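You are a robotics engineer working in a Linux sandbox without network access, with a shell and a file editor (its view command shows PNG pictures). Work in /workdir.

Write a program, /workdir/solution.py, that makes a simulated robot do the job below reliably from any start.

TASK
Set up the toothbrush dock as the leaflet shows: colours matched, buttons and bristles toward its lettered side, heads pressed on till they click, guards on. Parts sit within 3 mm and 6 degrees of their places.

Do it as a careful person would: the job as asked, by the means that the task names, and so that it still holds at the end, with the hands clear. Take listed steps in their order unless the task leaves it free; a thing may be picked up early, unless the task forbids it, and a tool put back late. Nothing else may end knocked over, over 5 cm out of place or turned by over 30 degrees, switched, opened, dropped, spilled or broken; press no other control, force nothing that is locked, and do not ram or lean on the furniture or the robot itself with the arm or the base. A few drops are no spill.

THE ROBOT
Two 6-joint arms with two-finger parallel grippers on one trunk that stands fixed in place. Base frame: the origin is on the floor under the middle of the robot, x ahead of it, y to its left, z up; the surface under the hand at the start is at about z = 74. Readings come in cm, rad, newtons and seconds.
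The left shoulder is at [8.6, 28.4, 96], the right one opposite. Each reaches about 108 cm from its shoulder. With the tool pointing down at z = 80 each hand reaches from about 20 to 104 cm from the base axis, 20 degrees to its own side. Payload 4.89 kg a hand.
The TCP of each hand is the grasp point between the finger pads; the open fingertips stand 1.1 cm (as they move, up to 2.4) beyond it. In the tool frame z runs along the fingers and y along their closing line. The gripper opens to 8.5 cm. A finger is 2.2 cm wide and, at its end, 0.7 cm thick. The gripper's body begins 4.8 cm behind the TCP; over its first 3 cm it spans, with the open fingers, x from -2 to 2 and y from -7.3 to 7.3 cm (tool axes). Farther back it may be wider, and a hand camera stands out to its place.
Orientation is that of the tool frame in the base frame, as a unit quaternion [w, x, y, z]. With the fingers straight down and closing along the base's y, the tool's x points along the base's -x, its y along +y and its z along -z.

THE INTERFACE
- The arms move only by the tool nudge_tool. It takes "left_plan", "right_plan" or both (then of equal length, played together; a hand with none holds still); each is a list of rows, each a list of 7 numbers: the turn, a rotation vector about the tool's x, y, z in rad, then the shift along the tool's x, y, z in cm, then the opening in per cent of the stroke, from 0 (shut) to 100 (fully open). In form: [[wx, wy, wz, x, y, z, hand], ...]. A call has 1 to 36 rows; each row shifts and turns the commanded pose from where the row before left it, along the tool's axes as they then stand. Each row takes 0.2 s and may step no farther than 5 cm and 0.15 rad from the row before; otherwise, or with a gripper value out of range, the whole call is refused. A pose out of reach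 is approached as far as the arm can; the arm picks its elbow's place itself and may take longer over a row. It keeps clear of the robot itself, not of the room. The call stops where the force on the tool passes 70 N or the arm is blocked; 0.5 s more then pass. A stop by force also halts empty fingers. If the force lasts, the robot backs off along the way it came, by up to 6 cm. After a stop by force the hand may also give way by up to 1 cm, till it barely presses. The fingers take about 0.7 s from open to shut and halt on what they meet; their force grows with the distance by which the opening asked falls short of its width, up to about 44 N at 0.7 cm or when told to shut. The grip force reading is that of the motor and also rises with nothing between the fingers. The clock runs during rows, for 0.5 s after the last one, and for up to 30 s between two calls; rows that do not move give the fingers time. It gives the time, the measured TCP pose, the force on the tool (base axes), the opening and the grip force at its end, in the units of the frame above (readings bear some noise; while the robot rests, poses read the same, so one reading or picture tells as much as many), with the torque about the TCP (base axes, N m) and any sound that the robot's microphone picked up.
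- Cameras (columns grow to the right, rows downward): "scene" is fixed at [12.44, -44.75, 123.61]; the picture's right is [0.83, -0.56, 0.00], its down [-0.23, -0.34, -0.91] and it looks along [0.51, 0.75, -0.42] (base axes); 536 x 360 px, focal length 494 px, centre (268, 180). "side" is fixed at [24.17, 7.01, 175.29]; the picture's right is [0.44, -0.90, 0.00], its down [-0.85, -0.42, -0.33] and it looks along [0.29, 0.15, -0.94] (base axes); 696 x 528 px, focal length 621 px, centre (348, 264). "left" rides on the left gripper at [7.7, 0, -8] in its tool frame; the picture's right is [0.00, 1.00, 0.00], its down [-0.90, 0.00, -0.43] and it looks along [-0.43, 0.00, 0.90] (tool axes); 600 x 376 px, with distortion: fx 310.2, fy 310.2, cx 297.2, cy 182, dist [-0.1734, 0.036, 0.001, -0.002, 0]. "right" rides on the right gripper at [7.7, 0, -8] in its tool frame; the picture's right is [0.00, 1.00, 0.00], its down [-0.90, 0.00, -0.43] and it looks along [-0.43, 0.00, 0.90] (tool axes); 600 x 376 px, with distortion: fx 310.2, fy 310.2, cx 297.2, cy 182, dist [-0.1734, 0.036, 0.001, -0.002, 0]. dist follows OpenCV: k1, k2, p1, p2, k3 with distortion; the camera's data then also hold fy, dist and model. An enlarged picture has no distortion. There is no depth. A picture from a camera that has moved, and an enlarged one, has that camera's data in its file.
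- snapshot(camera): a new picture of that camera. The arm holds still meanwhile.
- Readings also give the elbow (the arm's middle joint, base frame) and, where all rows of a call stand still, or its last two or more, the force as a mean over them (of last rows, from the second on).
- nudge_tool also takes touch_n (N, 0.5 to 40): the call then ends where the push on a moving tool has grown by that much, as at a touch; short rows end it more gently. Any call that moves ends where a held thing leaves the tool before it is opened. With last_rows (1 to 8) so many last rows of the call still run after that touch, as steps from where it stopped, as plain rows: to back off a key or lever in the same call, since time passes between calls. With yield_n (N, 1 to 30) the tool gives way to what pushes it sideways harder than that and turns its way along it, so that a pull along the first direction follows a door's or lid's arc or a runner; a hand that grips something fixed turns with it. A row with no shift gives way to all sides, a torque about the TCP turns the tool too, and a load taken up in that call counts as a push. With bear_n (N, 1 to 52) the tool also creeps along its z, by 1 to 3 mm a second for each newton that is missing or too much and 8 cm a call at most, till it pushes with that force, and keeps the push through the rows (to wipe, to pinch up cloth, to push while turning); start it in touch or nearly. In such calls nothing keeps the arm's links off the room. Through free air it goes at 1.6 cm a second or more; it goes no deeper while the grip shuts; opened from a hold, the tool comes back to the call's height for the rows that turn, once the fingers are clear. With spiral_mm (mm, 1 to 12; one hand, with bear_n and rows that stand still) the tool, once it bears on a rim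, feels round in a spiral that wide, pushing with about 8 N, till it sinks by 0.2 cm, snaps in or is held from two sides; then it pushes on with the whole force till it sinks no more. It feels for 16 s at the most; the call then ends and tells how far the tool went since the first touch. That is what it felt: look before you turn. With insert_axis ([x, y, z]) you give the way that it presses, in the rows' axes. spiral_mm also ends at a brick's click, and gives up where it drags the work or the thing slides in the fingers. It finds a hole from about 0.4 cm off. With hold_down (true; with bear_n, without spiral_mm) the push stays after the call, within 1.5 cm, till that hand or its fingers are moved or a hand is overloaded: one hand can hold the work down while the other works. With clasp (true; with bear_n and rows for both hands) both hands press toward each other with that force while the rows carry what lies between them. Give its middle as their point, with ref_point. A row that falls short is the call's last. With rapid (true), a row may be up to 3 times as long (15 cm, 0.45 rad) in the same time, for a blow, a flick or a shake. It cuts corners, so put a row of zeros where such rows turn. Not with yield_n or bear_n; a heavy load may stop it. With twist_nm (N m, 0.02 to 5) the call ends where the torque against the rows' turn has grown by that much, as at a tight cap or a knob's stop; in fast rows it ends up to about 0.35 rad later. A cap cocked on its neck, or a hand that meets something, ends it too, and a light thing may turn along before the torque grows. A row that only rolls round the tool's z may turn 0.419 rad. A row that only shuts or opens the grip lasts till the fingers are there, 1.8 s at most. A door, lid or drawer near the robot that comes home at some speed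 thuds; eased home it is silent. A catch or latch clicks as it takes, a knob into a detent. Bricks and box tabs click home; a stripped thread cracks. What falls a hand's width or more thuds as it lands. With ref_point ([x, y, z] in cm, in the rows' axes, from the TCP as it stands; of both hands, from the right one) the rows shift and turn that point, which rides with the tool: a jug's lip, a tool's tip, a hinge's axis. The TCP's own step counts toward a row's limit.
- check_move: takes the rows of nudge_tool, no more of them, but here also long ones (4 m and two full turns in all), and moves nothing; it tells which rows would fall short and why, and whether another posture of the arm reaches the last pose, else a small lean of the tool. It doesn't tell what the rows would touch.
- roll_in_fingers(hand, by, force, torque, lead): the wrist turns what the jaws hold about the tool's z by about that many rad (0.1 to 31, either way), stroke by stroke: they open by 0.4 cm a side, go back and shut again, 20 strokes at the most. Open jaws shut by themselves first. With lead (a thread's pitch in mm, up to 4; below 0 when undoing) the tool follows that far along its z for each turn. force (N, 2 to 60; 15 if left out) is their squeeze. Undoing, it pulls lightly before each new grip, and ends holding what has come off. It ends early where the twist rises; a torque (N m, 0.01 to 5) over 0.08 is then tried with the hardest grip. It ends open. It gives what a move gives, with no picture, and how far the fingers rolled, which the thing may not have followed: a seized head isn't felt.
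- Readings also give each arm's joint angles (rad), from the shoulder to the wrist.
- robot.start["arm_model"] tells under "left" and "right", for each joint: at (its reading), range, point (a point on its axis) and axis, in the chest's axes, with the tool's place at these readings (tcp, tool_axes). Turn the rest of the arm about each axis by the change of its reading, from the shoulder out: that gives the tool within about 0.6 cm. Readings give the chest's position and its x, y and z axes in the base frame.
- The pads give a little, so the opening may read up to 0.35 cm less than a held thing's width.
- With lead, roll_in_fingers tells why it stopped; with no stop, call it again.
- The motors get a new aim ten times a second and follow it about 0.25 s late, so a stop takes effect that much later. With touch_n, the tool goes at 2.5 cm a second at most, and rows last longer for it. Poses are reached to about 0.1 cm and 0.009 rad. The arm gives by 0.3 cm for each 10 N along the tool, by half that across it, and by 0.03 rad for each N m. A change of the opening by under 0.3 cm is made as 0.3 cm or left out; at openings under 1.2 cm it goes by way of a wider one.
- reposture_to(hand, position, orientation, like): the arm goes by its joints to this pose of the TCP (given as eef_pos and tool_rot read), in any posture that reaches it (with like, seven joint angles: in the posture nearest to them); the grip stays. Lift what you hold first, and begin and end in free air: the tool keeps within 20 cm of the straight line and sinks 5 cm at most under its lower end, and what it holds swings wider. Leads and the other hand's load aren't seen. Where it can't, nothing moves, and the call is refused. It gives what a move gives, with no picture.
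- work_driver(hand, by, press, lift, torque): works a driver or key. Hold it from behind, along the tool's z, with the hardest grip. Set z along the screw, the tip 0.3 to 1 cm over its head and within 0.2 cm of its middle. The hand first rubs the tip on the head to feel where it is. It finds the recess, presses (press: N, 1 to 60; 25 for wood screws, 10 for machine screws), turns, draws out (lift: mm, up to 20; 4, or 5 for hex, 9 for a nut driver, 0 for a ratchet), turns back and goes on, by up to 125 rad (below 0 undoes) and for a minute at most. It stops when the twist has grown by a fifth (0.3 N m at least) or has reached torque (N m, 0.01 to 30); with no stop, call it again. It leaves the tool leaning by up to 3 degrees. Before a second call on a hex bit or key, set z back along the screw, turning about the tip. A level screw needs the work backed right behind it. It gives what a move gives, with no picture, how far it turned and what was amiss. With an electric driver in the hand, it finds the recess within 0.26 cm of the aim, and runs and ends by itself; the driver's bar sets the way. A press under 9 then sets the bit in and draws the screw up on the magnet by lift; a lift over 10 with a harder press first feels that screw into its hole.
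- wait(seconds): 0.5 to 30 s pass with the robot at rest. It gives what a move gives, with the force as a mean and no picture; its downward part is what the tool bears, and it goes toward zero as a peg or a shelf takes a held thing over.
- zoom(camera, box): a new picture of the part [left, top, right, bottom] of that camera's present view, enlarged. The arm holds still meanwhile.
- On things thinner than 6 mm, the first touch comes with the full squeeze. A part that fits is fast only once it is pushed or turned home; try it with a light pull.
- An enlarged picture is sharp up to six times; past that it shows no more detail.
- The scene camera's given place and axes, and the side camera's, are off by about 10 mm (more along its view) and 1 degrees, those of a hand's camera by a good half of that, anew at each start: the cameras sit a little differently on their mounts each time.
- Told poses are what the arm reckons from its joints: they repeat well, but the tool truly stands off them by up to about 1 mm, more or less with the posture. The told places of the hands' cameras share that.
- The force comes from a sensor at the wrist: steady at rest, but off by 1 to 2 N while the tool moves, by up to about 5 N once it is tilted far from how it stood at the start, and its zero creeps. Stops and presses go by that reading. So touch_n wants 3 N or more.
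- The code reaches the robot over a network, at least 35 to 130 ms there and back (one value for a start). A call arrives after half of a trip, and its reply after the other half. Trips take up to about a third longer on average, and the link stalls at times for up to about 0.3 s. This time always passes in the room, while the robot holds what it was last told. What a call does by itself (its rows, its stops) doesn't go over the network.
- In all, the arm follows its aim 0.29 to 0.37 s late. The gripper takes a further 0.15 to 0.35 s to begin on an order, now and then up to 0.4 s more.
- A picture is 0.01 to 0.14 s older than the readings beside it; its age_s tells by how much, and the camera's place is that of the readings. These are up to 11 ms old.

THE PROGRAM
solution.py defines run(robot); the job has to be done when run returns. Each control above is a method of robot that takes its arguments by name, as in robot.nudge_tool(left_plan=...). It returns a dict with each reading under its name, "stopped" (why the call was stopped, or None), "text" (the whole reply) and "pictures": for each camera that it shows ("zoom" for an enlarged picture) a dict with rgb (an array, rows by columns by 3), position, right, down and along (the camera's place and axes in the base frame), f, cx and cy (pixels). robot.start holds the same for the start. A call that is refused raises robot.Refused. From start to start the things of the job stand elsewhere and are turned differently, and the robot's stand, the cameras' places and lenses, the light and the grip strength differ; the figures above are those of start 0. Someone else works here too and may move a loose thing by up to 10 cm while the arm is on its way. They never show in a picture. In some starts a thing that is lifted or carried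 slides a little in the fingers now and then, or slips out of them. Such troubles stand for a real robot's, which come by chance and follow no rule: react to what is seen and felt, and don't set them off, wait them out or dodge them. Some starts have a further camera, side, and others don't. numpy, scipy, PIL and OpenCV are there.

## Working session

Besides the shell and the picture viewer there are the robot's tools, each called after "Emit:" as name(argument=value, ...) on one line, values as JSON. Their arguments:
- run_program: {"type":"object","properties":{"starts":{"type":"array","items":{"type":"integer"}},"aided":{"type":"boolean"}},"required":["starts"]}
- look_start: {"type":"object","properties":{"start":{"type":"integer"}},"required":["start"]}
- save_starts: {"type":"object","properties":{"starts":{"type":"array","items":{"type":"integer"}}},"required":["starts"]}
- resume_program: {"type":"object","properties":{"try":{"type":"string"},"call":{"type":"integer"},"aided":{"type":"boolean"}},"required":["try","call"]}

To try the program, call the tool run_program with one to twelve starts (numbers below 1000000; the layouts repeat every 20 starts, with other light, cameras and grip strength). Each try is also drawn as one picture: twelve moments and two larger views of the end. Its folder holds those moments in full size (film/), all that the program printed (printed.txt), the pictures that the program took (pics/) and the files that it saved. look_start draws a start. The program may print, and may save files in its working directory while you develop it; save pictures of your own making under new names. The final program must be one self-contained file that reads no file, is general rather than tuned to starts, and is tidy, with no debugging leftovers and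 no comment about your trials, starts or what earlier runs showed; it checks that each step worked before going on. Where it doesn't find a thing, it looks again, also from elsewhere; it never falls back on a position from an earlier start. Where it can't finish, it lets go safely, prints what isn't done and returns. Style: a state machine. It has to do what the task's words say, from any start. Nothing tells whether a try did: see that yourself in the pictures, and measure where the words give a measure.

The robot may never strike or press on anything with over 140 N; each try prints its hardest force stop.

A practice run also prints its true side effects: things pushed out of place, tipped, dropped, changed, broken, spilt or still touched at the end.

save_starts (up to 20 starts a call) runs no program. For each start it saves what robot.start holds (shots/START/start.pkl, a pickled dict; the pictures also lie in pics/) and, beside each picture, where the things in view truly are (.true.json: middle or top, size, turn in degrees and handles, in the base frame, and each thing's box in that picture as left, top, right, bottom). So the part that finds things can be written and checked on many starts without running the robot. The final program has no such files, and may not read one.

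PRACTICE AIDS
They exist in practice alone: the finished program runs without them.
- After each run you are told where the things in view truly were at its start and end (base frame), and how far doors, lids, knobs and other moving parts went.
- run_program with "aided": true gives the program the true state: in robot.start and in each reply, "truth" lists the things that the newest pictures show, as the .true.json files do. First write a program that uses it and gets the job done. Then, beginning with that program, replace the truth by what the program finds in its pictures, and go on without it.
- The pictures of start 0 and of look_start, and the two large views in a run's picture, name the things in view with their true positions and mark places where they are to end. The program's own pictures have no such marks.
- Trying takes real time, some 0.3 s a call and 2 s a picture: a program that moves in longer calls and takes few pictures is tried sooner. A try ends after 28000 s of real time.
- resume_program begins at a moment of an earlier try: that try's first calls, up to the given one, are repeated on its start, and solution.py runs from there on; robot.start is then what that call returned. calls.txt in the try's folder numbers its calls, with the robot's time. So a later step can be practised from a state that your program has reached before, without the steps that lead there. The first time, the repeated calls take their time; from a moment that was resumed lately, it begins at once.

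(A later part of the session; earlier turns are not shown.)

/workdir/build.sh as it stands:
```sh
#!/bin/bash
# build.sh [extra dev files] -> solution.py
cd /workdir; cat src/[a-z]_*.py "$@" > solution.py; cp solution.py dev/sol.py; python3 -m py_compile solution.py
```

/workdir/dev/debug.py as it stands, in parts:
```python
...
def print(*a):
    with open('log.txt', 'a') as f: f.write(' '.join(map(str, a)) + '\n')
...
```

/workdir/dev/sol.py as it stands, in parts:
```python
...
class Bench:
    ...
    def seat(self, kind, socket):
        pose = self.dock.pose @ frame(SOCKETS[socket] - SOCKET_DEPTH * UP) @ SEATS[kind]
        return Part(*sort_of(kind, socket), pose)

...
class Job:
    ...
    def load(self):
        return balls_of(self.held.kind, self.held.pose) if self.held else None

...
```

View /workdir/m.png

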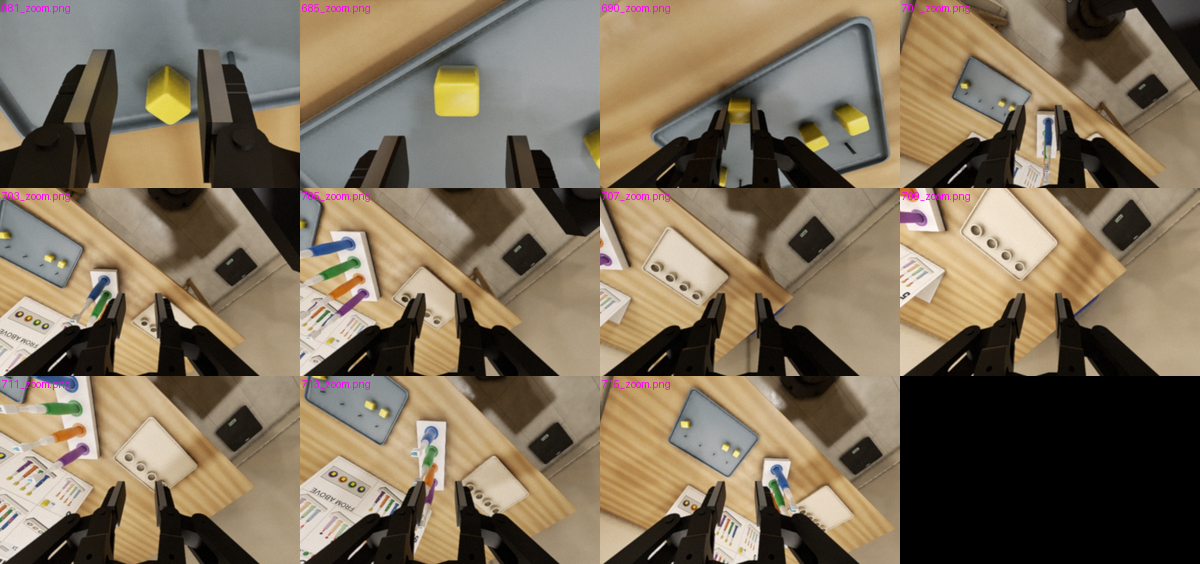

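Emit:
run_program(starts=[132,133])

```text
start 132: the program ran to its end; ended at 1649 s after 705 calls; force stops 0; side effects: none; picture: runs/047_start132/film.png
truly, at the start (base frame, cm): toothbrush dock middle [60.7, 13.8, 75.8], turned -4.0 degrees; blue toothbrush handle middle [67.8, 44.7, 82.7], turned -90.0 degrees; blue marker ring middle [62.2, 40.3, 75.0], turned -18.0 degrees; bristle guard middle [56.3, -6.3, 75.7], turned 180.0 degrees; green toothbrush handle middle [67.8, 55.9, 82.7], turned -90.0 degrees; green marker ring middle [66.3, 33.6, 74.4], turned -84.0 degrees; bristle guard middle [63.6, -19.6, 75.7], turned 166.0 degrees; orange toothbrush handle middle [67.8, 39.1, 82.7], turned -90.0 degrees; orange marker ring middle [49.4, 60.7, 74.4], turned 130.0 degrees; bristle guard middle [70.5, -13.4, 75.7], turned 11.0 degrees; purple toothbrush handle middle [67.8, 50.3, 82.7], turned -90.0 degrees; purple marker ring middle [59.1, 46.1, 75.0], turned 73.0 degrees; bristle guard middle [60.4, -8.4, 75.7], turned -165.0 degrees; brush head middle [64.4, -1.6, 78.4], turned -81.0 degrees; brush head middle [65.2, -6.9, 78.4], turned -81.0 degrees; brush head middle [66.0, -12.3, 78.4], turned -81.0 degrees
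truly, at the end (base frame, cm): toothbrush dock middle [60.7, 13.8, 75.8], turned -4.0 degrees; blue toothbrush handle middle [51.7, 14.4, 83.3], turned -3.0 degrees; blue marker ring middle [51.8, 14.4, 89.1], turned -37.0 degrees; bristle guard middle [57.7, 13.7, 96.1], turned 177.0 degrees; green toothbrush handle middle [57.8, 14.1, 83.3], turned -5.0 degrees; green marker ring middle [57.8, 14.1, 89.1], turned 168.0 degrees; bristle guard middle [69.7, 12.9, 96.2], turned 176.0 degrees; orange toothbrush handle middle [63.7, 13.6, 83.3], turned -4.0 degrees; orange marker ring middle [63.8, 13.6, 89.1], turned 96.0 degrees; bristle guard middle [51.6, 14.1, 96.2], turned -4.0 degrees; purple toothbrush handle middle [69.7, 13.3, 83.3], turned -3.0 degrees; purple marker ring middle [69.7, 13.3, 89.1], turned 54.0 degrees; bristle guard middle [63.7, 13.2, 96.2], turned 176.0 degrees; brush head middle [69.7, 13.1, 93.3], turned -4.0 degrees; brush head middle [63.7, 13.4, 93.3], turned -4.0 degrees; brush head middle [57.7, 13.9, 93.3], turned -4.0 degrees
carry: stopped in row 22 (left hand): the held thing left the tool; the commanded pose is now the measured one
take_stock: no guard is found

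start 133: the program ran to its end; ended at 1781 s after 741 calls; force stops 0; side effects: none; picture: runs/047_start133/film.png
truly, at the start (base frame, cm): toothbrush dock middle [60.0, 31.5, 75.8], turned 138.0 degrees; blue toothbrush handle middle [67.8, 54.7, 82.7], turned -90.0 degrees; blue marker ring middle [61.5, 51.4, 75.0], turned 49.0 degrees; bristle guard middle [51.9, 3.2, 74.9], turned 179.0 degrees; green toothbrush handle middle [67.8, 65.9, 82.7], turned -90.0 degrees; green marker ring middle [61.5, 55.7, 75.0], turned 96.0 degrees; bristle guard middle [63.2, 6.7, 75.7], turned 42.0 degrees; orange toothbrush handle middle [67.8, 49.1, 82.7], turned -90.0 degrees; orange marker ring middle [63.0, 72.9, 74.4], turned -106.0 degrees; bristle guard middle [63.8, -10.8, 75.7], turned 42.0 degrees; purple toothbrush handle middle [67.8, 60.3, 82.7], turned -90.0 degrees; purple marker ring middle [58.3, 47.2, 75.0], turned -52.0 degrees; bristle guard middle [62.4, -4.3, 75.7], turned 125.0 degrees; brush head middle [69.1, 6.8, 78.4], turned -92.0 degrees; brush head middle [68.9, 1.4, 78.4], turned -92.0 degrees; brush head middle [68.6, -4.0, 78.4], turned -92.0 degrees
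truly, at the end (base frame, cm): toothbrush dock middle [60.0, 31.5, 75.8], turned 138.0 degrees; blue toothbrush handle middle [66.7, 25.5, 83.3], turned 137.0 degrees; blue marker ring middle [66.7, 25.6, 89.1], turned 8.0 degrees; bristle guard middle [62.5, 29.6, 96.2], turned 138.0 degrees; green toothbrush handle middle [62.2, 29.5, 83.3], turned 137.0 degrees; green marker ring middle [62.3, 29.5, 89.1], turned 83.0 degrees; bristle guard middle [58.0, 33.8, 96.1], turned 138.0 degrees; orange toothbrush handle middle [57.8, 33.6, 83.3], turned 138.0 degrees; orange marker ring middle [57.8, 33.6, 89.1], turned -56.0 degrees; bristle guard middle [66.9, 25.8, 96.1], turned -42.0 degrees; purple toothbrush handle middle [53.2, 37.5, 83.3], turned 138.0 degrees; purple marker ring middle [53.2, 37.5, 89.1], turned 61.0 degrees; bristle guard middle [53.5, 37.8, 96.2], turned 138.0 degrees; brush head middle [66.9, 25.7, 93.3], turned 138.0 degrees; brush head middle [53.4, 37.7, 93.3], turned 139.0 degrees; brush head middle [62.4, 29.6, 93.3], turned 138.0 degrees
carry: stopped in row 9 (left hand): the held thing left the tool; the commanded pose is now the measured one
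carry: stopped in row 8 (left hand): the held thing left the tool; the commanded pose is now the measured one
```

```bash
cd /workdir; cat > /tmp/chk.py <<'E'
import numpy as np
# start: dock(x,y,yaw), handles b,g,o,p (x,y,yaw), rings (x,y), heads (x,y,yaw), guards (x,y,yaw) as printed in the replies
D={
124:((70.9,24.0,-170),[(79.8,25.6,-171),(73.9,24.6,-172),(68.0,23.5,-171),(62.1,22.5,-170)],[(79.9,25.6),(74.0,24.6),(68.0,23.5),(62.1,22.5)],[(62.1,22.7,-171),(79.8,25.8,-170),(73.9,24.8,-170)],[(79.8,26.0,10),(62.0,22.8,-171),(67.9,23.9,10),(73.9,24.9,9)]),
126:((54.5,18.6,-155),[(62.7,22.4,-156),(57.2,19.9,-155),(51.7,17.4,-156),(46.3,14.9,-155)],[(62.7,22.4),(57.2,19.8),(51.7,17.4),(46.3,14.9)],[(46.2,15.1,-156),(57.1,20.0,-156),(51.6,17.6,-155)],[(51.5,17.7,24),(62.6,22.8,-156),(46.2,15.3,-156),(57.1,20.2,-156)]),
127:((71.3,14.8,174),[(80.3,14.0,173),(74.4,14.5,173),(68.4,15.0,173),(62.3,15.7,174)],[(80.4,13.9),(74.4,14.6),(68.4,15.0),(62.3,15.7)],[(62.4,15.9,174),(68.4,15.2,174),(74.4,14.7,174)],[(62.4,16.1,-6),(74.4,14.9,174),(80.4,14.3,-5),(68.4,15.4,175)]),
128:((57.3,14.3,-114),[(61.0,22.6,-114),(58.6,17.0,-115),(56.1,11.5,-115),(53.6,6.1,-115)],[(61.0,22.6),(58.6,17.1),(56.1,11.5),(53.6,6.1)],[(53.4,6.2,-115),(55.9,11.6,-114),(60.9,22.7,-115)],[(60.8,22.7,65),(53.3,6.2,65),(55.8,11.7,66),(58.2,17.2,-114)]),
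129:((67.3,19.0,151),[(75.2,14.7,151),(69.9,17.6,150),(64.7,20.5,151),(59.5,23.5,150)],[(75.2,14.7),(69.9,17.6),(64.8,20.5),(59.5,23.5)],[(75.3,14.8,151),(64.8,20.7,151),(70.0,17.8,151)],[(59.6,23.7,-29),(75.4,15.0,-29),(70.0,17.9,151),(64.9,20.8,151)]),
130:((63.1,14.8,169),[(71.9,13.1,169),(66.0,14.2,169),(60.2,15.4,168),(54.3,16.5,168)],[(71.8,13.1),(66.1,14.2),(60.2,15.4),(54.3,16.5)],[(54.3,16.7,169),(60.2,15.6,169),(66.0,14.4,169)],[(54.4,16.8,169),(66.1,14.5,-11),(72.0,13.4,-11),(60.3,15.7,-11)]),
131:((62.8,15.3,140),[(69.7,9.5,138),(65.2,13.3,138),(60.5,17.2,140),(55.9,21.1,141)],[(69.8,9.5),(65.2,13.4),(60.5,17.1),(55.9,21.1)],[(69.9,9.7,140),(65.3,13.5,140),(60.6,17.3,139)],[(70.0,9.8,-41),(60.7,17.4,-40),(56.2,21.3,-40),(65.5,13.6,-40)]),
132:((60.7,13.8,-4),[(51.7,14.4,-3),(57.8,14.1,-5),(63.7,13.6,-4),(69.7,13.3,-3)],[(51.8,14.4),(57.8,14.1),(63.8,13.6),(69.7,13.3)],[(69.7,13.1,-4),(63.7,13.4,-4),(57.7,13.9,-4)],[(57.7,13.7,177),(69.7,12.9,176),(51.6,14.1,-4),(63.7,13.2,176)]),
133:((60.0,31.5,138),[(66.7,25.5,137),(62.2,29.5,137),(57.8,33.6,138),(53.2,37.5,138)],[(66.7,25.6),(62.3,29.5),(57.8,33.6),(53.2,37.5)],[(66.9,25.7,138),(53.4,37.7,139),(62.4,29.6,138)],[(62.5,29.6,138),(58.0,33.8,138),(66.9,25.8,-42),(53.5,37.8,138)])}
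for s,((x,y,a),H,R,B,G) in D.items():
    c,n=np.cos(np.radians(a)),np.sin(np.radians(a)); seat=lambda f:np.array([(x+u*c+f*n,y+u*n-f*c) for u in(-9,-3,3,9)])
    d=[np.linalg.norm(np.array(L)[:,:2]-seat(0),axis=1).max() for L in(H,R)]
    d+=[max(np.linalg.norm(seat(f)-p[:2],axis=1).min() for p in L) for L,f in((B,.2),(G,.38))]
    t=[max(abs((p[2]-a+m/2)%m-m/2) for p in L) for L,m in((H,360),(B,360),(G,180))]
    print(s,'worst mm',np.round(10*np.array(d),1),'worst deg',t)
E
python3 /tmp/chk.py; python3 - <<'E'
import glob
from PIL import Image, ImageDraw
ims=[]
for s in range(124,134):
    r=glob.glob(f'/workdir/runs/04[67]_start{s}')[0]
    im=Image.open(r+'/film.png').crop((960,400,1280,600)).resize((480,300),Image.LANCZOS); ImageDraw.Draw(im).text((200,4),str(s),fill='red'); ims.append(im)
M=Image.new('RGB',(480*4,900))
for i,im in enumerate(ims): M.paste(im,(480*(i%4),300*(i//4)))
M.save('/workdir/m.png')
E
```

```text
124 worst mm [0.9 1.7 1.2 1.2] worst deg [2.0, 1.0, 1.0]
126 worst mm [1.1 1.1 1.4 1.6] worst deg [1.0, 1.0, 1.0]
127 worst mm [1.5 1.6 1.3 1.3] worst deg [1.0, 0.0, 1.0]
128 worst mm [0.9 1.  1.6 1.9] worst deg [1.0, 1.0, 1.0]
129 worst mm [1.5 1.5 0.8 1.1] worst deg [1.0, 0.0, 0.0]
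130 worst mm [0.5 1.4 0.9 1.1] worst deg [1.0, 0.0, 0.0]
131 worst mm [1.2 1.3 0.9 1.7] worst deg [2.0, 1.0, 1.0]
132 worst mm [1.3 1.3 1.3 1.2] worst deg [1.0, 0.0, 1.0]
133 worst mm [1.1 1.2 1.1 1.8] worst deg [1.0, 1.0, 0.0]
```

View /workdir/m.png

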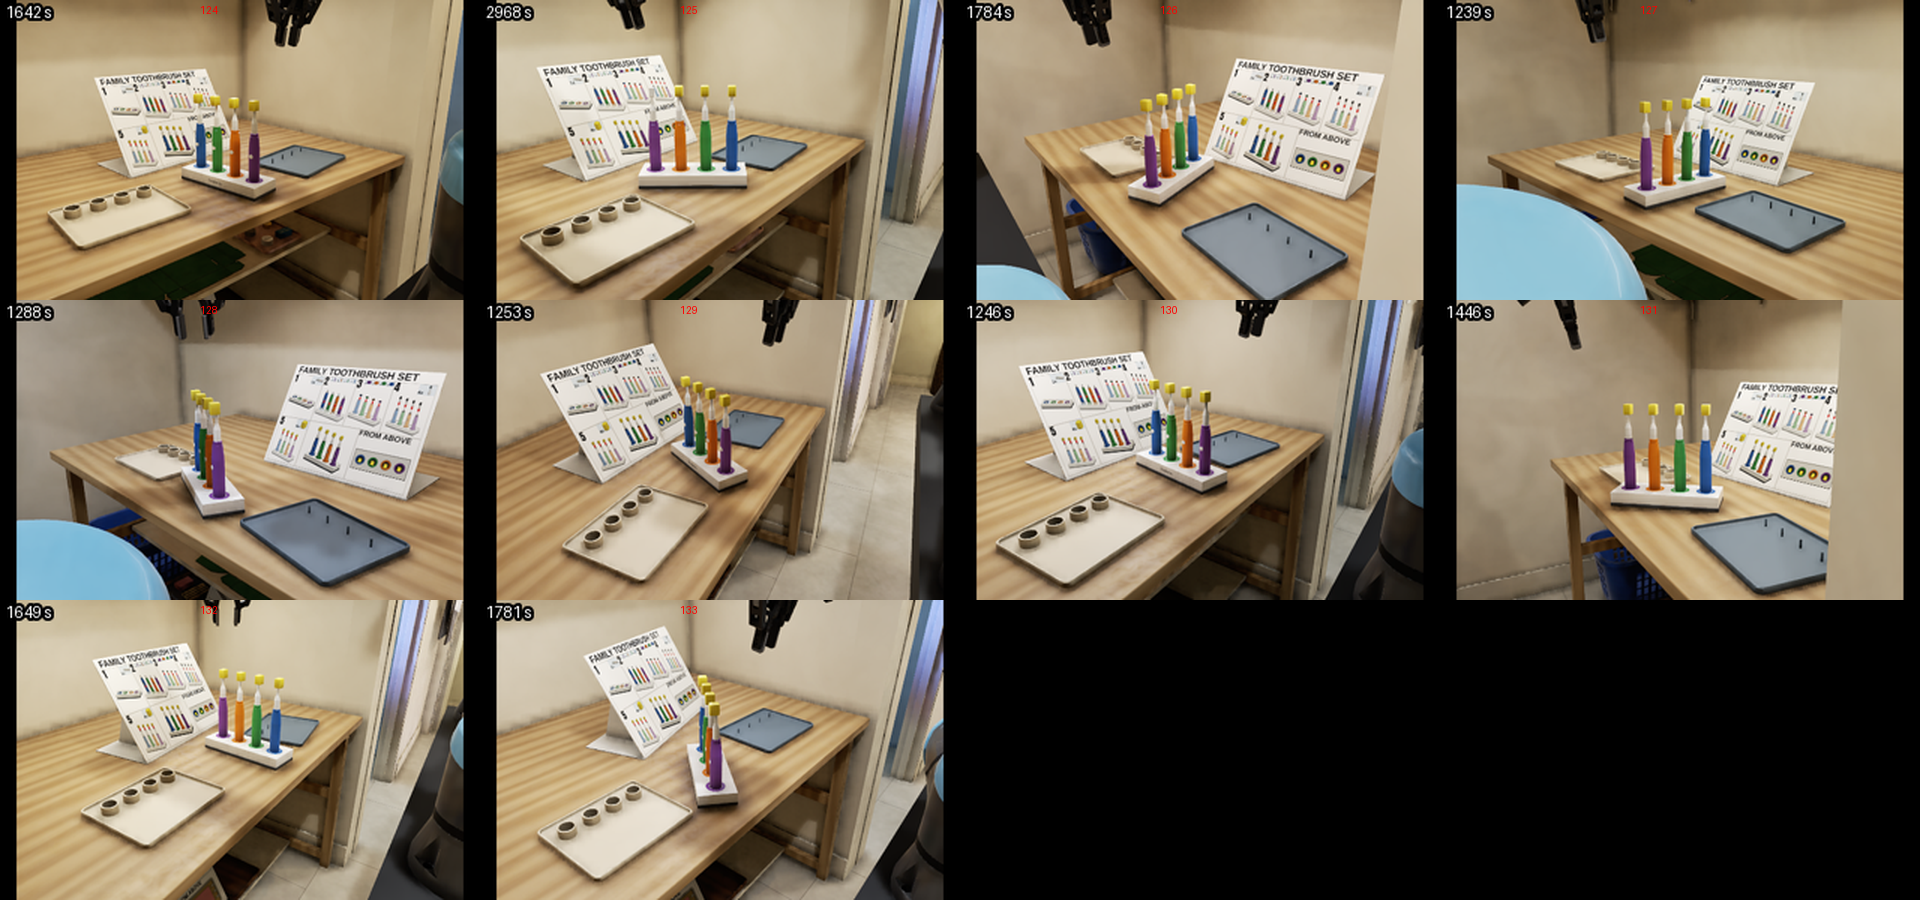

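```bash
cd /workdir && cat dev/lab4.py; ls runs | grep ^042; for r in runs/042_*; do echo $r; head -c 2500 $r/printed.txt; done
```

```text
# scatter of own drops from several heights
def run(robot):
    import pickle
    np.set_printoptions(precision=1, suppress=True)
    arm = Arm(robot); arm.park_other(); truth = robot.start['truth']; parts = []
    for t in truth:
        n = t['name']; kind = 'dock' if 'dock' in n else 'handle' if 'handle' in n else 'ring' if 'ring' in n else 'head' if 'head' in n else 'guard'
        P = shift(*t['centre'][:2], t['foot_top_z'][kind == 'dock']) @ turn('z', t['yaw'] - 90)
        parts.append(Part(kind, n.split()[0] if kind in COLOURED else None, P @ shift(-.2 * (kind == 'head'))))
    dock = [p for p in parts if p.kind == 'dock'][0]; parts.remove(dock)
    heads = sorted([p for p in parts if p.kind == 'head'], key=lambda p: -p.pose[1, 3])
    extra = [heads[-1].at(frame(heads[-1].pose[:3, 3] - heads[-2].pose[:3, 3]) @ heads[-1].pose), heads[0].at(frame(heads[0].pose[:3, 3] - heads[1].pose[:3, 3]) @ heads[0].pose)]
    seen = [np.array(t['centre']) for t in truth]; k = int(dock.pose[1, 3] * 10)
    order = [p for kind in ('head', 'guard', 'handle', 'ring') for p in parts if p.kind == kind]
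    for part in order:
        parts.remove(part); k += 1; h = (4, 12, 24)[k % 3]
        try:
            space = Space(np.vstack([PARKED_BALLS] + [balls_of(p.kind, p.pose) for p in parts + extra + [dock]]), 74., -np.inf, 999.)
            g = grasps(part, space, lambda p: 0 * p[..., 0], [])[0]
            arm.grip(g.gap); arm.move(raised(arm.aim, 110, 999), raised(g.tool, 110, 999), shift(z=g.rise) @ g.tool, step=4.5); arm.move(g.tool, step=1); arm.grip(0)
            if arm.gap < 0.5: print('missed', part); continue
            held = part.at(inv(g.tool) @ part.pose)
            spot = np.array([dock.pose[0, 3] + 14 + (k % 4) * 2, 78 + (k % 2) * 4, 74 + h])
            end = frame(spot - placed(part.pose, (0, 0, 0))) @ g.tool
            arm.move(shift(z=5) @ g.tool, step=1.5); arm.move(raised(g.tool, 108, 999), raised(shift(y=6) @ end, 108, 999), shift(y=6) @ end, step=3)
            arm.play([shift(y=3) @ end]); arm.opening = 100 * (arm.gap + 0.6) / STROKE
            arm.play([end, shift(y=-3) @ end, shift(y=-6) @ end]); arm.move(raised(arm.aim, 110, 999), step=4)
            arm.move(shift(spot[0] - 12, 70, 112) @ turn('z', 180) @ DOWN, step=4.5); robot.wait(seconds=2)
            new = []
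            for cam in ('left', 'scene'):
                new = new or [t for t in robot.snapshot(camera=cam)['truth'] if part.kind in t['name'].split()[-1] and min(norm(np.array(t['centre']) - s) for s in seen) > 0.4]
            seen += [np.array(t['centre']) for t in new]
            print('DROP', part.kind, h, [(np.round(np.array(t['centre'][:2]) - spot[:2], 1).tolist(), t['tilt']) for t in new], flush=True)
        except (Trouble, IndexError) as e:
            print('skipped', part, str(e)[:50]); arm.aim = arm.pose; arm.withdraw(110, 999)
042_start60
042_start61
042_start66
042_start68
042_start72
042_start74
042_start77
042_start78
runs/042_start60
DROP head 4 [([-0.2, 0.8], 0)]
DROP head 12 [([-0.3, -4.0], 0)]
skipped head stopped in row 36 (left hand): the held thing left
skipped guard stopped in row 17 (left hand): the force on the to
DROP guard 12 [([16.0, -33.6], 90), ([-9.7, 6.1], 90)]
DROP guard 24 [([-11.5, 11.1], 90), ([-30.8, 33.9], 90)]
DROP guard 4 [([0.0, 0.9], 0)]
DROP handle 12 [([37.0, 37.9], 90)]
DROP handle 24 [([-15.6, -2.0], 90)]
DROP handle 4 [([-2.6, -14.4], 90)]
DROP handle 12 [([13.3, 36.1], 90)]
missed blue ring
DROP ring 4 [([-0.4, -0.8], 0)]
DROP ring 12 [([0.8, -5.3], 0)]
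DROP ring 24 [([-0.6, -5.8], 0)]
runs/042_start61
DROP head 12 [([5.8, -0.5], 92)]
DROP head 24 [([-2.3, 32.0], 86)]
DROP head 4 [([-4.5, 9.7], 94)]
DROP guard 12 [([0.1, 0.2], 0)]
DROP guard 24 [([-98.6, -12.9], 0)]
DROP guard 4 [([1.8, -1.4], 90)]
DROP guard 12 [([2.3, -2.9], 90)]
DROP handle 24 [([-4.6, -15.2], 90)]
DROP handle 4 [([10.3, 21.5], 90)]
DROP handle 12 [([33.7, 19.6], 90), ([10.0, 34.9], 90)]
DROP handle 24 [([8.4, 30.5], 90), ([4.0, 8.8], 90)]
DROP ring 4 [([0.9, 26.9], 180), ([-78.4, 18.0], 95)]
DROP ring 12 [([0.0, 1.2], 0)]
missed orange ring
DROP ring 4 [([0.1, -5.0], 26)]
runs/042_start66
DROP head 12 [([-3.7, 31.4], 86)]
DROP head 24 [([0.0, -2.7], 0)]
DROP head 4 [([1.0, 10.8], 92)]
DROP guard 12 [([0.0, -2.3], 0)]
DROP guard 24 [([-8.3, 26.3], 90)]
DROP guard 4 [([4.5, -2.6], 0), ([2.6, -0.8], 90)]
DROP guard 12 [([0.1, -1.8], 0)]
DROP handle 24 [([19.0, 11.1], 90)]
skipped green handle stopped in row 7 (left hand): the arm was blocked;
DROP handle 12 [([6.5, 28.5], 90), ([-11.9, -9.6], 90)]
DROP handle 24 [([33.9, -2.9], 90)]
DROP ring 4 [([-19.6, -38.7], 0), ([-19.4, -36.7], 0), ([-16.5, 40.8], 0)]
missed green ring
DROP ring 24 []
missed purple ring
runs/042_start68
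DROP head 4 [([-0.2, -0.4], 0)]
DROP head 12 [([-0.3, -1.5], 0)]
DROP head 24 [([0.0, 0.6], 0)]
DROP guard 4 [([7.6, 27.1], 0)]
DROP guard 12 [([2.5, 19.6], 90)]
DROP guard 24 [([0.3, 0.2], 0)]
DROP guard 4 [([35.9, 16.8], 90)]
DROP handle 12 [([13.9, 30.5], 90)]
DROP handle 24 [([7.5, 0.3], 90)]
DROP handle 4 [([4.9, -6.2], 90), ([2.4, 23.6], 90)]
DROP handle 12 [([0.9, -11.7], 90), ([6.5, 0.3], 90)]
missed blue ring
missed green ring
missed orange ring
missed purple ring
runs/042_start72
skipped head stopped in row 9 (left hand): the held thing left 
DROP head 24 [([-1.5, 6.0], 91)]
skipped head stopped in row 24 (left hand): the held thing left
DROP guard 12 [([8.1, 5.8], 90)]
DROP guard 24 [([-0.7, -0.6], 0)]
skipped guard stopped in row 29 (left hand): the held thing left
DROP guard 12 [([-2.1, -44.3], 0), ([0.1, -1.8], 0)]
DROP handle 24 [([7.2, -10.2], 90)]
DROP handle 4 [([5.6, -14.8], 90), ([-25.3, -11.9], 90)]
DROP handle 12 [([5.7, 34.5], 90)]
skipped purple handle the arm fell short
DROP ring 4 [([1.2, -0.1], 180)]
missed green ring
DROP ring 24 [([-8.3, -45.5], 0), ([-0.5, -0.5], 180), ([-15.2, -33.0], 0)]
missed purple ring
runs/042_start74
skipped head stopped in row 3 (left hand): the held thing left 
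DROP head 4 [([-7.2, -15.0], 92), ([-8.3, 2.6], 94)]
DROP head 12 [([-9.6, -11.1], 92), ([-1.5, -9.0], 92)]
DROP guard 24 [([-16.8, 15.9], 90)]
DROP guard 4 [([-0.7, -0.6], 90)]
skipped guard stopped in row 5 (left hand): the held thing left 
DROP guard 24 [([-13.4, -29.0], 90), ([-1.1, -3.4], 90)]
DROP handle 4 [([0.9, -20.8], 107)]
DROP handle 12 [([20.0, 28.3], 90)]
DROP handle 24 [([16.5, 25.3], 90), ([21.0, 24.8], 90)]
DROP handle 4 [([8.6, -8.7], 90)]
missed blue ring
DROP ring 24 [([18.2, 35.4], 180)]
DROP ring 4 [([-0.1, -3.1], 180)]
DROP ring 12 [([0.7, -2.1], 0)]
runs/042_start77
DROP head 12 [([-1.4, -7.2], 92)]
DROP head 24 [([-0.1, -0.8], 0)]
DROP head 4 [([-1.1, 36.7], 92)]
DROP guard 12 [([0.1, -0.7], 90)]
DROP guard 24 [([18.3, 4.5], 90)]
DROP guard 4 [([6.7, 35.0], 180)]
DROP guard 12 [([5.2, 6.2], 90), ([36.0, 28.9], 90)]
DROP handle 24 [([-1.9, 22.8], 90)]
DROP handle 4 [([10.1, 0.0], 90)]
DROP handle 12 [([-6.3, 22.4], 90), ([4.9, 17.9], 84)]
DROP handle 24 [([12.3, 37.0], 90)]
DROP ring 4 [([-0.4, 2.5], 0)]
missed green ring
missed orange ring
missed purple ring
runs/042_start78
DROP head 24 [([4.9, 4.9], 92)]
DROP head 4 [([-6.7, -2.8], 92)]
DROP head 12 [([1.4, 5.3], 92), ([-0.2, 5.3], 101)]
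DROP guard 24 [([6.4, 28.5], 90)]
skipped guard stopped in row 20 (left hand): the held thing left
skipped guard stopped in row 4 (left hand): the held thing left 
skipped guard stopped in row 6 (left hand): the held thing left 
DROP handle 4 [([-4.2, 19.7], 90)]
DROP handle 12 [([1.3, 20.3], 90), ([-3.1, 10.5], 90)]
DROP handle 24 [([14.0, 2.5], 90)]
DROP handle 4 [([0.5, 20.4], 90), ([-7.7, 10.1], 90), ([6.7, 20.1], 90)]
DROP ring 12 [([-0.2, 18.5], 90)]
missed green ring
DROP ring 4 [([-1.0, -16.4], 90), ([-24.7, -47.3], 0)]
DROP ring 12 [([29.1, 8.0], 90)]
```

```bash
cd /workdir && cat > dev/t47.py <<'E'
# picks (TCP) and surveys of plain runs that had slips
import json,glob,sys,numpy as np
for r in sorted(glob.glob('/workdir/runs/04[0167]_*')):
    pr=[l.split(':')[0]+':'+(l.split('row ')[1].split()[0] if 'row ' in l else l.split(':')[1].strip()[:18]) for l in open(r+'/printed.txt') if ':' in l]
    if not any('left the tool' in l for l in open(r+'/printed.txt')): continue
    fs=sorted(glob.glob(r+'/pics/*_zoom.json'),key=lambda f:int(f.split('/')[-1].split('_')[0]))
    out=[];prev=0;last=None
    for f in fs:
        j=json.load(open(f)); n=int(f.split('/')[-1].split('_')[0])
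        y=np.array(j['right']);d=np.array(j['down']);a=np.array(j['along'])
        x=-.903*d-.43*a; z=-.43*d+.903*a; tcp=np.array(j['position'])-7.7*x+8*z
        wide=j['f']<260 and abs(tcp[2]-108)<.6
        if wide and not prev: out.append(f'|S{n}|')
        prev=wide
        if j['f']<260 and tcp[2]<88 and not wide: out.append('(%.0f,%.0f,%.0f)'%tuple(tcp))
    print(r[-12:],pr[:7]); print('   ',' '.join(out[:34]))
E
python3 dev/t47.py
```

```text
040_start108 ['pick:the fingers did no', 'carry:16']
    |S5| (68,45,86) (68,51,86) (68,40,86) (68,34,86) (60,39,77) |S265| (58,48,77) (47,47,77) (62,34,77) (55,36,77) (65,-8,82) (62,-24,82) (64,-14,82) (63,-19,82) (52,-19,78) (55,-25,78) (60,-8,78) (54,-14,78) |S709| (69,1,77) (60,70,77) (61,69,77)
040_start115 ['carry:14', 'take_stock:no ring is found', 'take_stock:no ring is found', 'take_stock:no ring is found', 'take_stock:no ring is found', 'take_stock:no ring is found', 'take_stock:no ring is found']
    |S5| (68,51,86) (68,45,86) (56,9,87) (68,40,86) (68,34,86) (56,60,77) (64,39,77) (55,35,77) (51,40,77) |S341| |S399| |S440| |S480| |S525| |S565| |S609| |S654| |S699| |S743| |S787| |S832| |S876| |S920| |S965| |S1009| |S1053|
041_start117 ['carry:16', 'approach:the guard is not w']
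    |S5| (68,45,86) (68,39,86) (68,50,86) (68,56,86) (60,46,77) (56,41,77) (63,33,77) (61,58,77) (69,-13,82) (69,-19,82) |S383| (70,-3,82) (70,-8,82) (64,-10,82) (65,-18,78) |S569| (62,-9,78) (58,-15,78) (54,5,77) (48,-2,77) (61,72,77)
041_start118 ['pick:the fingers did no', 'carry:15', 'pick:the fingers did no', 'approach:there is no clear ', 'pick:the fingers did no', 'take_stock:it found no way th', 'approach:the guard is not w']
    |S5| (58,40,86) (58,46,86) (58,35,86) (58,29,86) (45,5,87) (46,30,77) |S276| (47,53,77) (51,35,77) (53,31,77) (52,27,77) (58,-28,82) |S461| (58,-23,82) (57,-12,82) (57,-17,82) (53,-21,78) |S635| |S704| (48,-21,78) |S740| |S801| (53,-20,77) (73,37,77) (64,63,82) (50,-17,78) (54,-28,78) (46,-24,78) |S1045| |S1084| |S1131| |S1181| |S1211|
041_start119 ['carry:24', 'pick:8', 'carry:17', 'carry:29', 'take_stock:no head is found', 'take_stock:no head is found', 'take_stock:no head is found']
    |S5| (68,50,86) |S91| (68,44,86) (68,55,86) (68,61,86) (62,47,83) (61,47,78) (64,81,86) (62,49,77) |S317| (56,46,77) (62,49,77) (54,68,77) (68,38,77) (68,-7,83) (68,-12,83) |S530| (67,-1,83) (67,4,83) (70,-6,77) |S663| |S747| |S839| |S933| |S1024| |S1118| |S1204| |S1291| |S1383| |S1472| |S1562| |S1653| |S1742|
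046_start124 ['carry:9', 'carry:7']
    |S6| (78,61,86) (74,25,87) (78,56,86) (78,50,86) (78,44,86) (60,68,77) (74,56,77) (66,50,77) |S334| (65,46,77) (73,51,77) (76,-2,82) |S465| (75,3,82) (77,-13,82) (76,-7,82) (76,-2,82) (70,-3,78) (81,-11,78) (71,-15,78) (67,-16,78)
046_start125 ['carry:6', 'carry:7', 'take_stock:no guard is found', 'take_stock:no guard is found', 'take_stock:no guard is found', 'take_stock:no guard is found', 'take_stock:no guard is found']
    |S6| (70,28,86) (70,34,86) (71,39,86) (71,45,86) (76,15,87) (62,46,77) (65,38,77) (65,32,77) (62,27,77) (73,-17,82) (72,-11,82) |S451| (73,-22,82) (73,-27,82) (70,-9,77) (63,60,77) (67,61,82) (61,-21,78) |S701| (68,-15,78) (67,-11,78) (69,-28,78) |S830| |S871| |S906| |S948| |S988| |S1023| |S1065| |S1099| |S1139| |S1181| |S1219|
046_start126 ['carry:19', 'take_stock:no head is found']
    |S6| (58,34,86) (58,40,86) (58,45,86) (58,51,86) (46,15,87) (53,42,77) (51,67,77) (45,39,77) (53,32,77) (57,-7,83) (57,-17,83) (57,-12,83) (57,-23,83) |S478| (57,-9,77) (71,48,77) |S598| (64,66,82) (52,-8,78) (45,-18,78) (51,-19,78) (61,-14,78)
047_start132 ['carry:22', 'take_stock:no guard is found']
    |S7| (68,45,86) (68,39,86) (68,50,86) (68,56,86) (58,14,87) (62,40,77) (59,46,77) (49,61,77) (66,33,77) (65,-1,82) (66,-7,82) (67,-17,82) |S471| (66,-12,82) (60,5,82) (64,-20,78) (61,-8,78) (56,-6,78) |S698| (69,-17,78)
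047_start133 ['carry:9', 'carry:8']
    |S6| (68,66,86) (68,60,86) (53,38,87) (68,55,86) (68,49,86) (63,73,77) |S264| (61,51,77) (62,56,77) (58,47,77) (62,72,76) (69,1,82) |S448| (69,7,82) (69,-4,82) (69,-9,82) (60,2,77) (76,18,82) (63,-4,78) (63,7,78) (64,-11,78) (51,3,77) (76,18,77)
```

```bash
cd /workdir && cp solution.py final_v6.py; cat dev/inject.py dev/debug.py
```

```text
def HOOK(job):
    seed = int(abs(sum(job.robot.start['left_joint angles'])) * 1000) + int(job.robot.start['pictures']['scene']['rgb'][::50, ::50].sum())
    rng = np.random.default_rng(seed); arm = job.arm; play = arm.play
    plan = {k: (int(rng.integers(4)), rng.uniform(0, 1)) for k in INJECT}; print('   inject plan', plan)
    def hooked(poses, **o):
        import sys
        names = [sys._getframe(i).f_code.co_name for i in (1, 2, 3)]
        h = job.held
        if h and h.kind in plan and names == ['move', 'go', 'carry'] and sum(k == h.kind for k, _ in job.bench.done) >= plan[h.kind][0]:
            share = plan.pop(h.kind)[1]; n = max(int(share * len(poses)), 1)
            play(poses[:n], **o); print('   INJECTED drop of', h, 'at', h.at(arm.pose @ h.pose).middle)
            arm.opening = 100 * (arm.gap + 0.6) / STROKE
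            play((list(poses[n:n + 4]) + [poses[-1]] * 4)[:4]); arm.grip(0)
            return 'the held thing left the tool (injected)'
        return play(poses, **o)
    arm.play = hooked
INJECT = ('handle', 'ring', 'head', 'guard')


# ---- development hooks
import pickle, time, os, traceback
np.set_printoptions(precision=2, suppress=True, linewidth=200)
_LOG = []
def print(*a):
    with open('log.txt', 'a') as f: f.write(' '.join(map(str, a)) + '\n')
DBG = dict(n=0, calls=0, job=None)
def _draw(view, parts, text, **kw):
    im = np.clip(view.raw * view.eye.gains * 230, 0, 255).astype('u1').copy()
    for p in parts:
        for u in view.project(outline(p, view, .1, **kw).points):
            cv2.circle(im, (int(u[0] * 8), int(u[1] * 8)), 6, (255, 0, 0) if p.colour != 'orange' else (0, 0, 255), -1, cv2.LINE_AA, 3)
    cv2.putText(im, text, (4, 18), 0, .55, (255, 0, 255), 2); return im
def _pose(P):
    return f"{P[:3,3]} y{heading(P):.1f} t{np.degrees(np.arccos(np.clip(P[2,2],-1,1))):.1f}"
def _pack(v): return (dict(rgb=v.raw,f=v.f,cx=v.centre[0],cy=v.centre[1],position=v.told[:3,3],right=v.told[:3,0],down=v.told[:3,1],along=v.told[:3,2]),v.gap,None if v.held is None else (v.held.kind,v.held.colour,v.held.pose))
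def _truth(p):
    T = [t for t in DBG.get('truth', []) if p.kind in t['name'].split()[-1]]
    if not T: return ''
    c = p.middle - (0, 0, 1.8) * np.array(p.kind == 'dock'); t = min(T, key=lambda t: norm(np.array(t['centre']) - c))
    return f" | T{np.array(t['centre'])-c} y{t['yaw']-90:.0f} t{t['tilt']}"
def _note(tag, guess, views, m, extra, **kw):
    DBG['n'] += 1; n = DBG['n']; e = DBG['job'].eye
    print(f"   #{n} {tag} {m.part} {_pose(m.part.pose)} d{(m.part.middle-guess.middle)} e{m.edges:.2f} ev{m.evidence:.0f}{'' if (m.sure if tag == 'recognise' else m.good) else ' BAD'}{_truth(m.part)}")
    cv2.imwrite(f"f{n:03d}.jpg", np.hstack([_draw(v, [m.part], f"{n} {tag}", **kw) for v in views])[:, :, ::-1])
    pickle.dump(dict(tag=tag, guess=(guess.kind, guess.colour, guess.pose), pose=m.part.pose, views=[_pack(v) for v in views], eye=(e.mount, e.error, e.gains),
                     others=[(p.kind, p.colour, p.pose) for p in kw.get('others', ())], extra=extra), open(f"f{n:03d}.pkl", 'wb'))
_locate, _recognise = locate, recognise
def locate(guesses, views, reach, heights, play, basis=None, **o):
    import sys
    m = _locate(guesses, views, reach, heights, play, basis, **o); who = sys._getframe(1).f_code.co_name
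    if who in ('approach', 'measure_seat', 'dock_at', 'review', 'search_dock'):
        _note(who, guesses[0], views, m, (reach, heights, play, basis, o.get('above')), **o)
    return m
def recognise(guess, views, reach, heights, others):
    m = _recognise(guess, views, reach, heights, others); _note('recognise', guess, views, m, (reach, heights), others=others); return m
class Counted:
    def __init__(s, r): s.r = r; s.start = r.start; s.Refused = r.Refused
    def __getattr__(s, k):
        def f(**kw):
            DBG['calls'] += 1; r = getattr(s.r, k)(**kw)
            if 'truth' in r and r.get('pictures'): DBG['truth'] = r['truth']
            if r.get('heard'): print('   heard', r['heard'], r['left_eef_pos'], r['left_force'])
            if r['stopped']: print('   stop', r['stopped'][:75], r['left_eef_pos'], r['left_force'])
            return r
        return f
def _save(job, name):
    b = job.bench; P = lambda p: p and (p.kind, p.colour, p.pose)
    pickle.dump(dict(state=name, done=b.done, tried=b.tried, dock=P(b.dock), table=b.table, stands=[P(s) for s in b.stands], eye=(job.eye.mount, job.eye.error, job.eye.gains, job.eye.pictures, job.eye.lens),
                     aim=job.arm.aim, opening=job.arm.opening, held=P(job.held), calibrated=job.calibrated), open(f"s{DBG['calls']:04d}.pkl", 'wb'))
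def _wrap(name):
    f = getattr(Job, name)
    def g(self):
        print(f"[{DBG['calls']} t{self.arm.reply['time_s']:.0f} cpu{time.process_time():.0f}] {name}")
        if name in ('take_stock', 'recover'): _save(self, name)
        r = f(self)
        if name in ('choose', 'reconsider') and self.grasp: q = self.grasp; print(f"   {q.part} cost {q.cost:.1f} gap {q.gap:.1f} tool {_pose(q.tool@DOWN)} rel {(inv(q.tool)@q.part.pose)[:3,3]}")
        if name == 'pick' and self.held: print(f"   gap {self.arm.gap} held {_pose(DOWN@self.held.pose)}")
        if name == 'carry' and self.goal: print(f"   to {self.goal.socket} {_pose(self.goal.part.pose)} cost {self.goal.cost:.1f}")
        if name == 'calibrate': print('   ', untwist(self.eye.error), _pose(self.bench.dock.pose))
        if name == 'survey':
            e = self.eye; pickle.dump(([_pack(v) for v in self.overview.views], (e.mount, e.error, e.gains), self.bench.done), open(f"survey{self.counts['surveys']}.pkl", 'wb'))
        return r
    g.__name__ = name; setattr(Job, name, g)
for _n in 'start survey find_dock calibrate measure_dock take_stock search_dock reconsider choose approach pick carry insert press release put_down check review recover give_up let_down finish'.split(): _wrap(_n)
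_in = in_fingers
def in_fingers(held, height, views, trusted=False):
    m, slid = _in(held, height, views, trusted); view = views[0]
    _note('SLID' if slid else 'held', held.at(view.tool @ held.pose), views, m, held.pose)
    print('       in tool', _pose(DOWN @ inv(view.tool) @ m.part.pose)); return m, slid
_lu = Job.line_up
def _line(self, aside):
    r = _lu(self, aside); print('   seated tool', r); return r
Job.line_up = _line
def run(robot):
    job = DBG['job'] = Job(Counted(robot))
    if 'HOOK' in globals(): HOOK(job)
    job.run()
```

```bash
cd /workdir && ./build.sh dev/debug.py dev/inject.py && md5sum solution.py final_v6.py
```

```text
6899ffbbadb00bb7bed014aaec1b9297  solution.py
9e09895337b82b52c8bc773281e01dd0  final_v6.py
```

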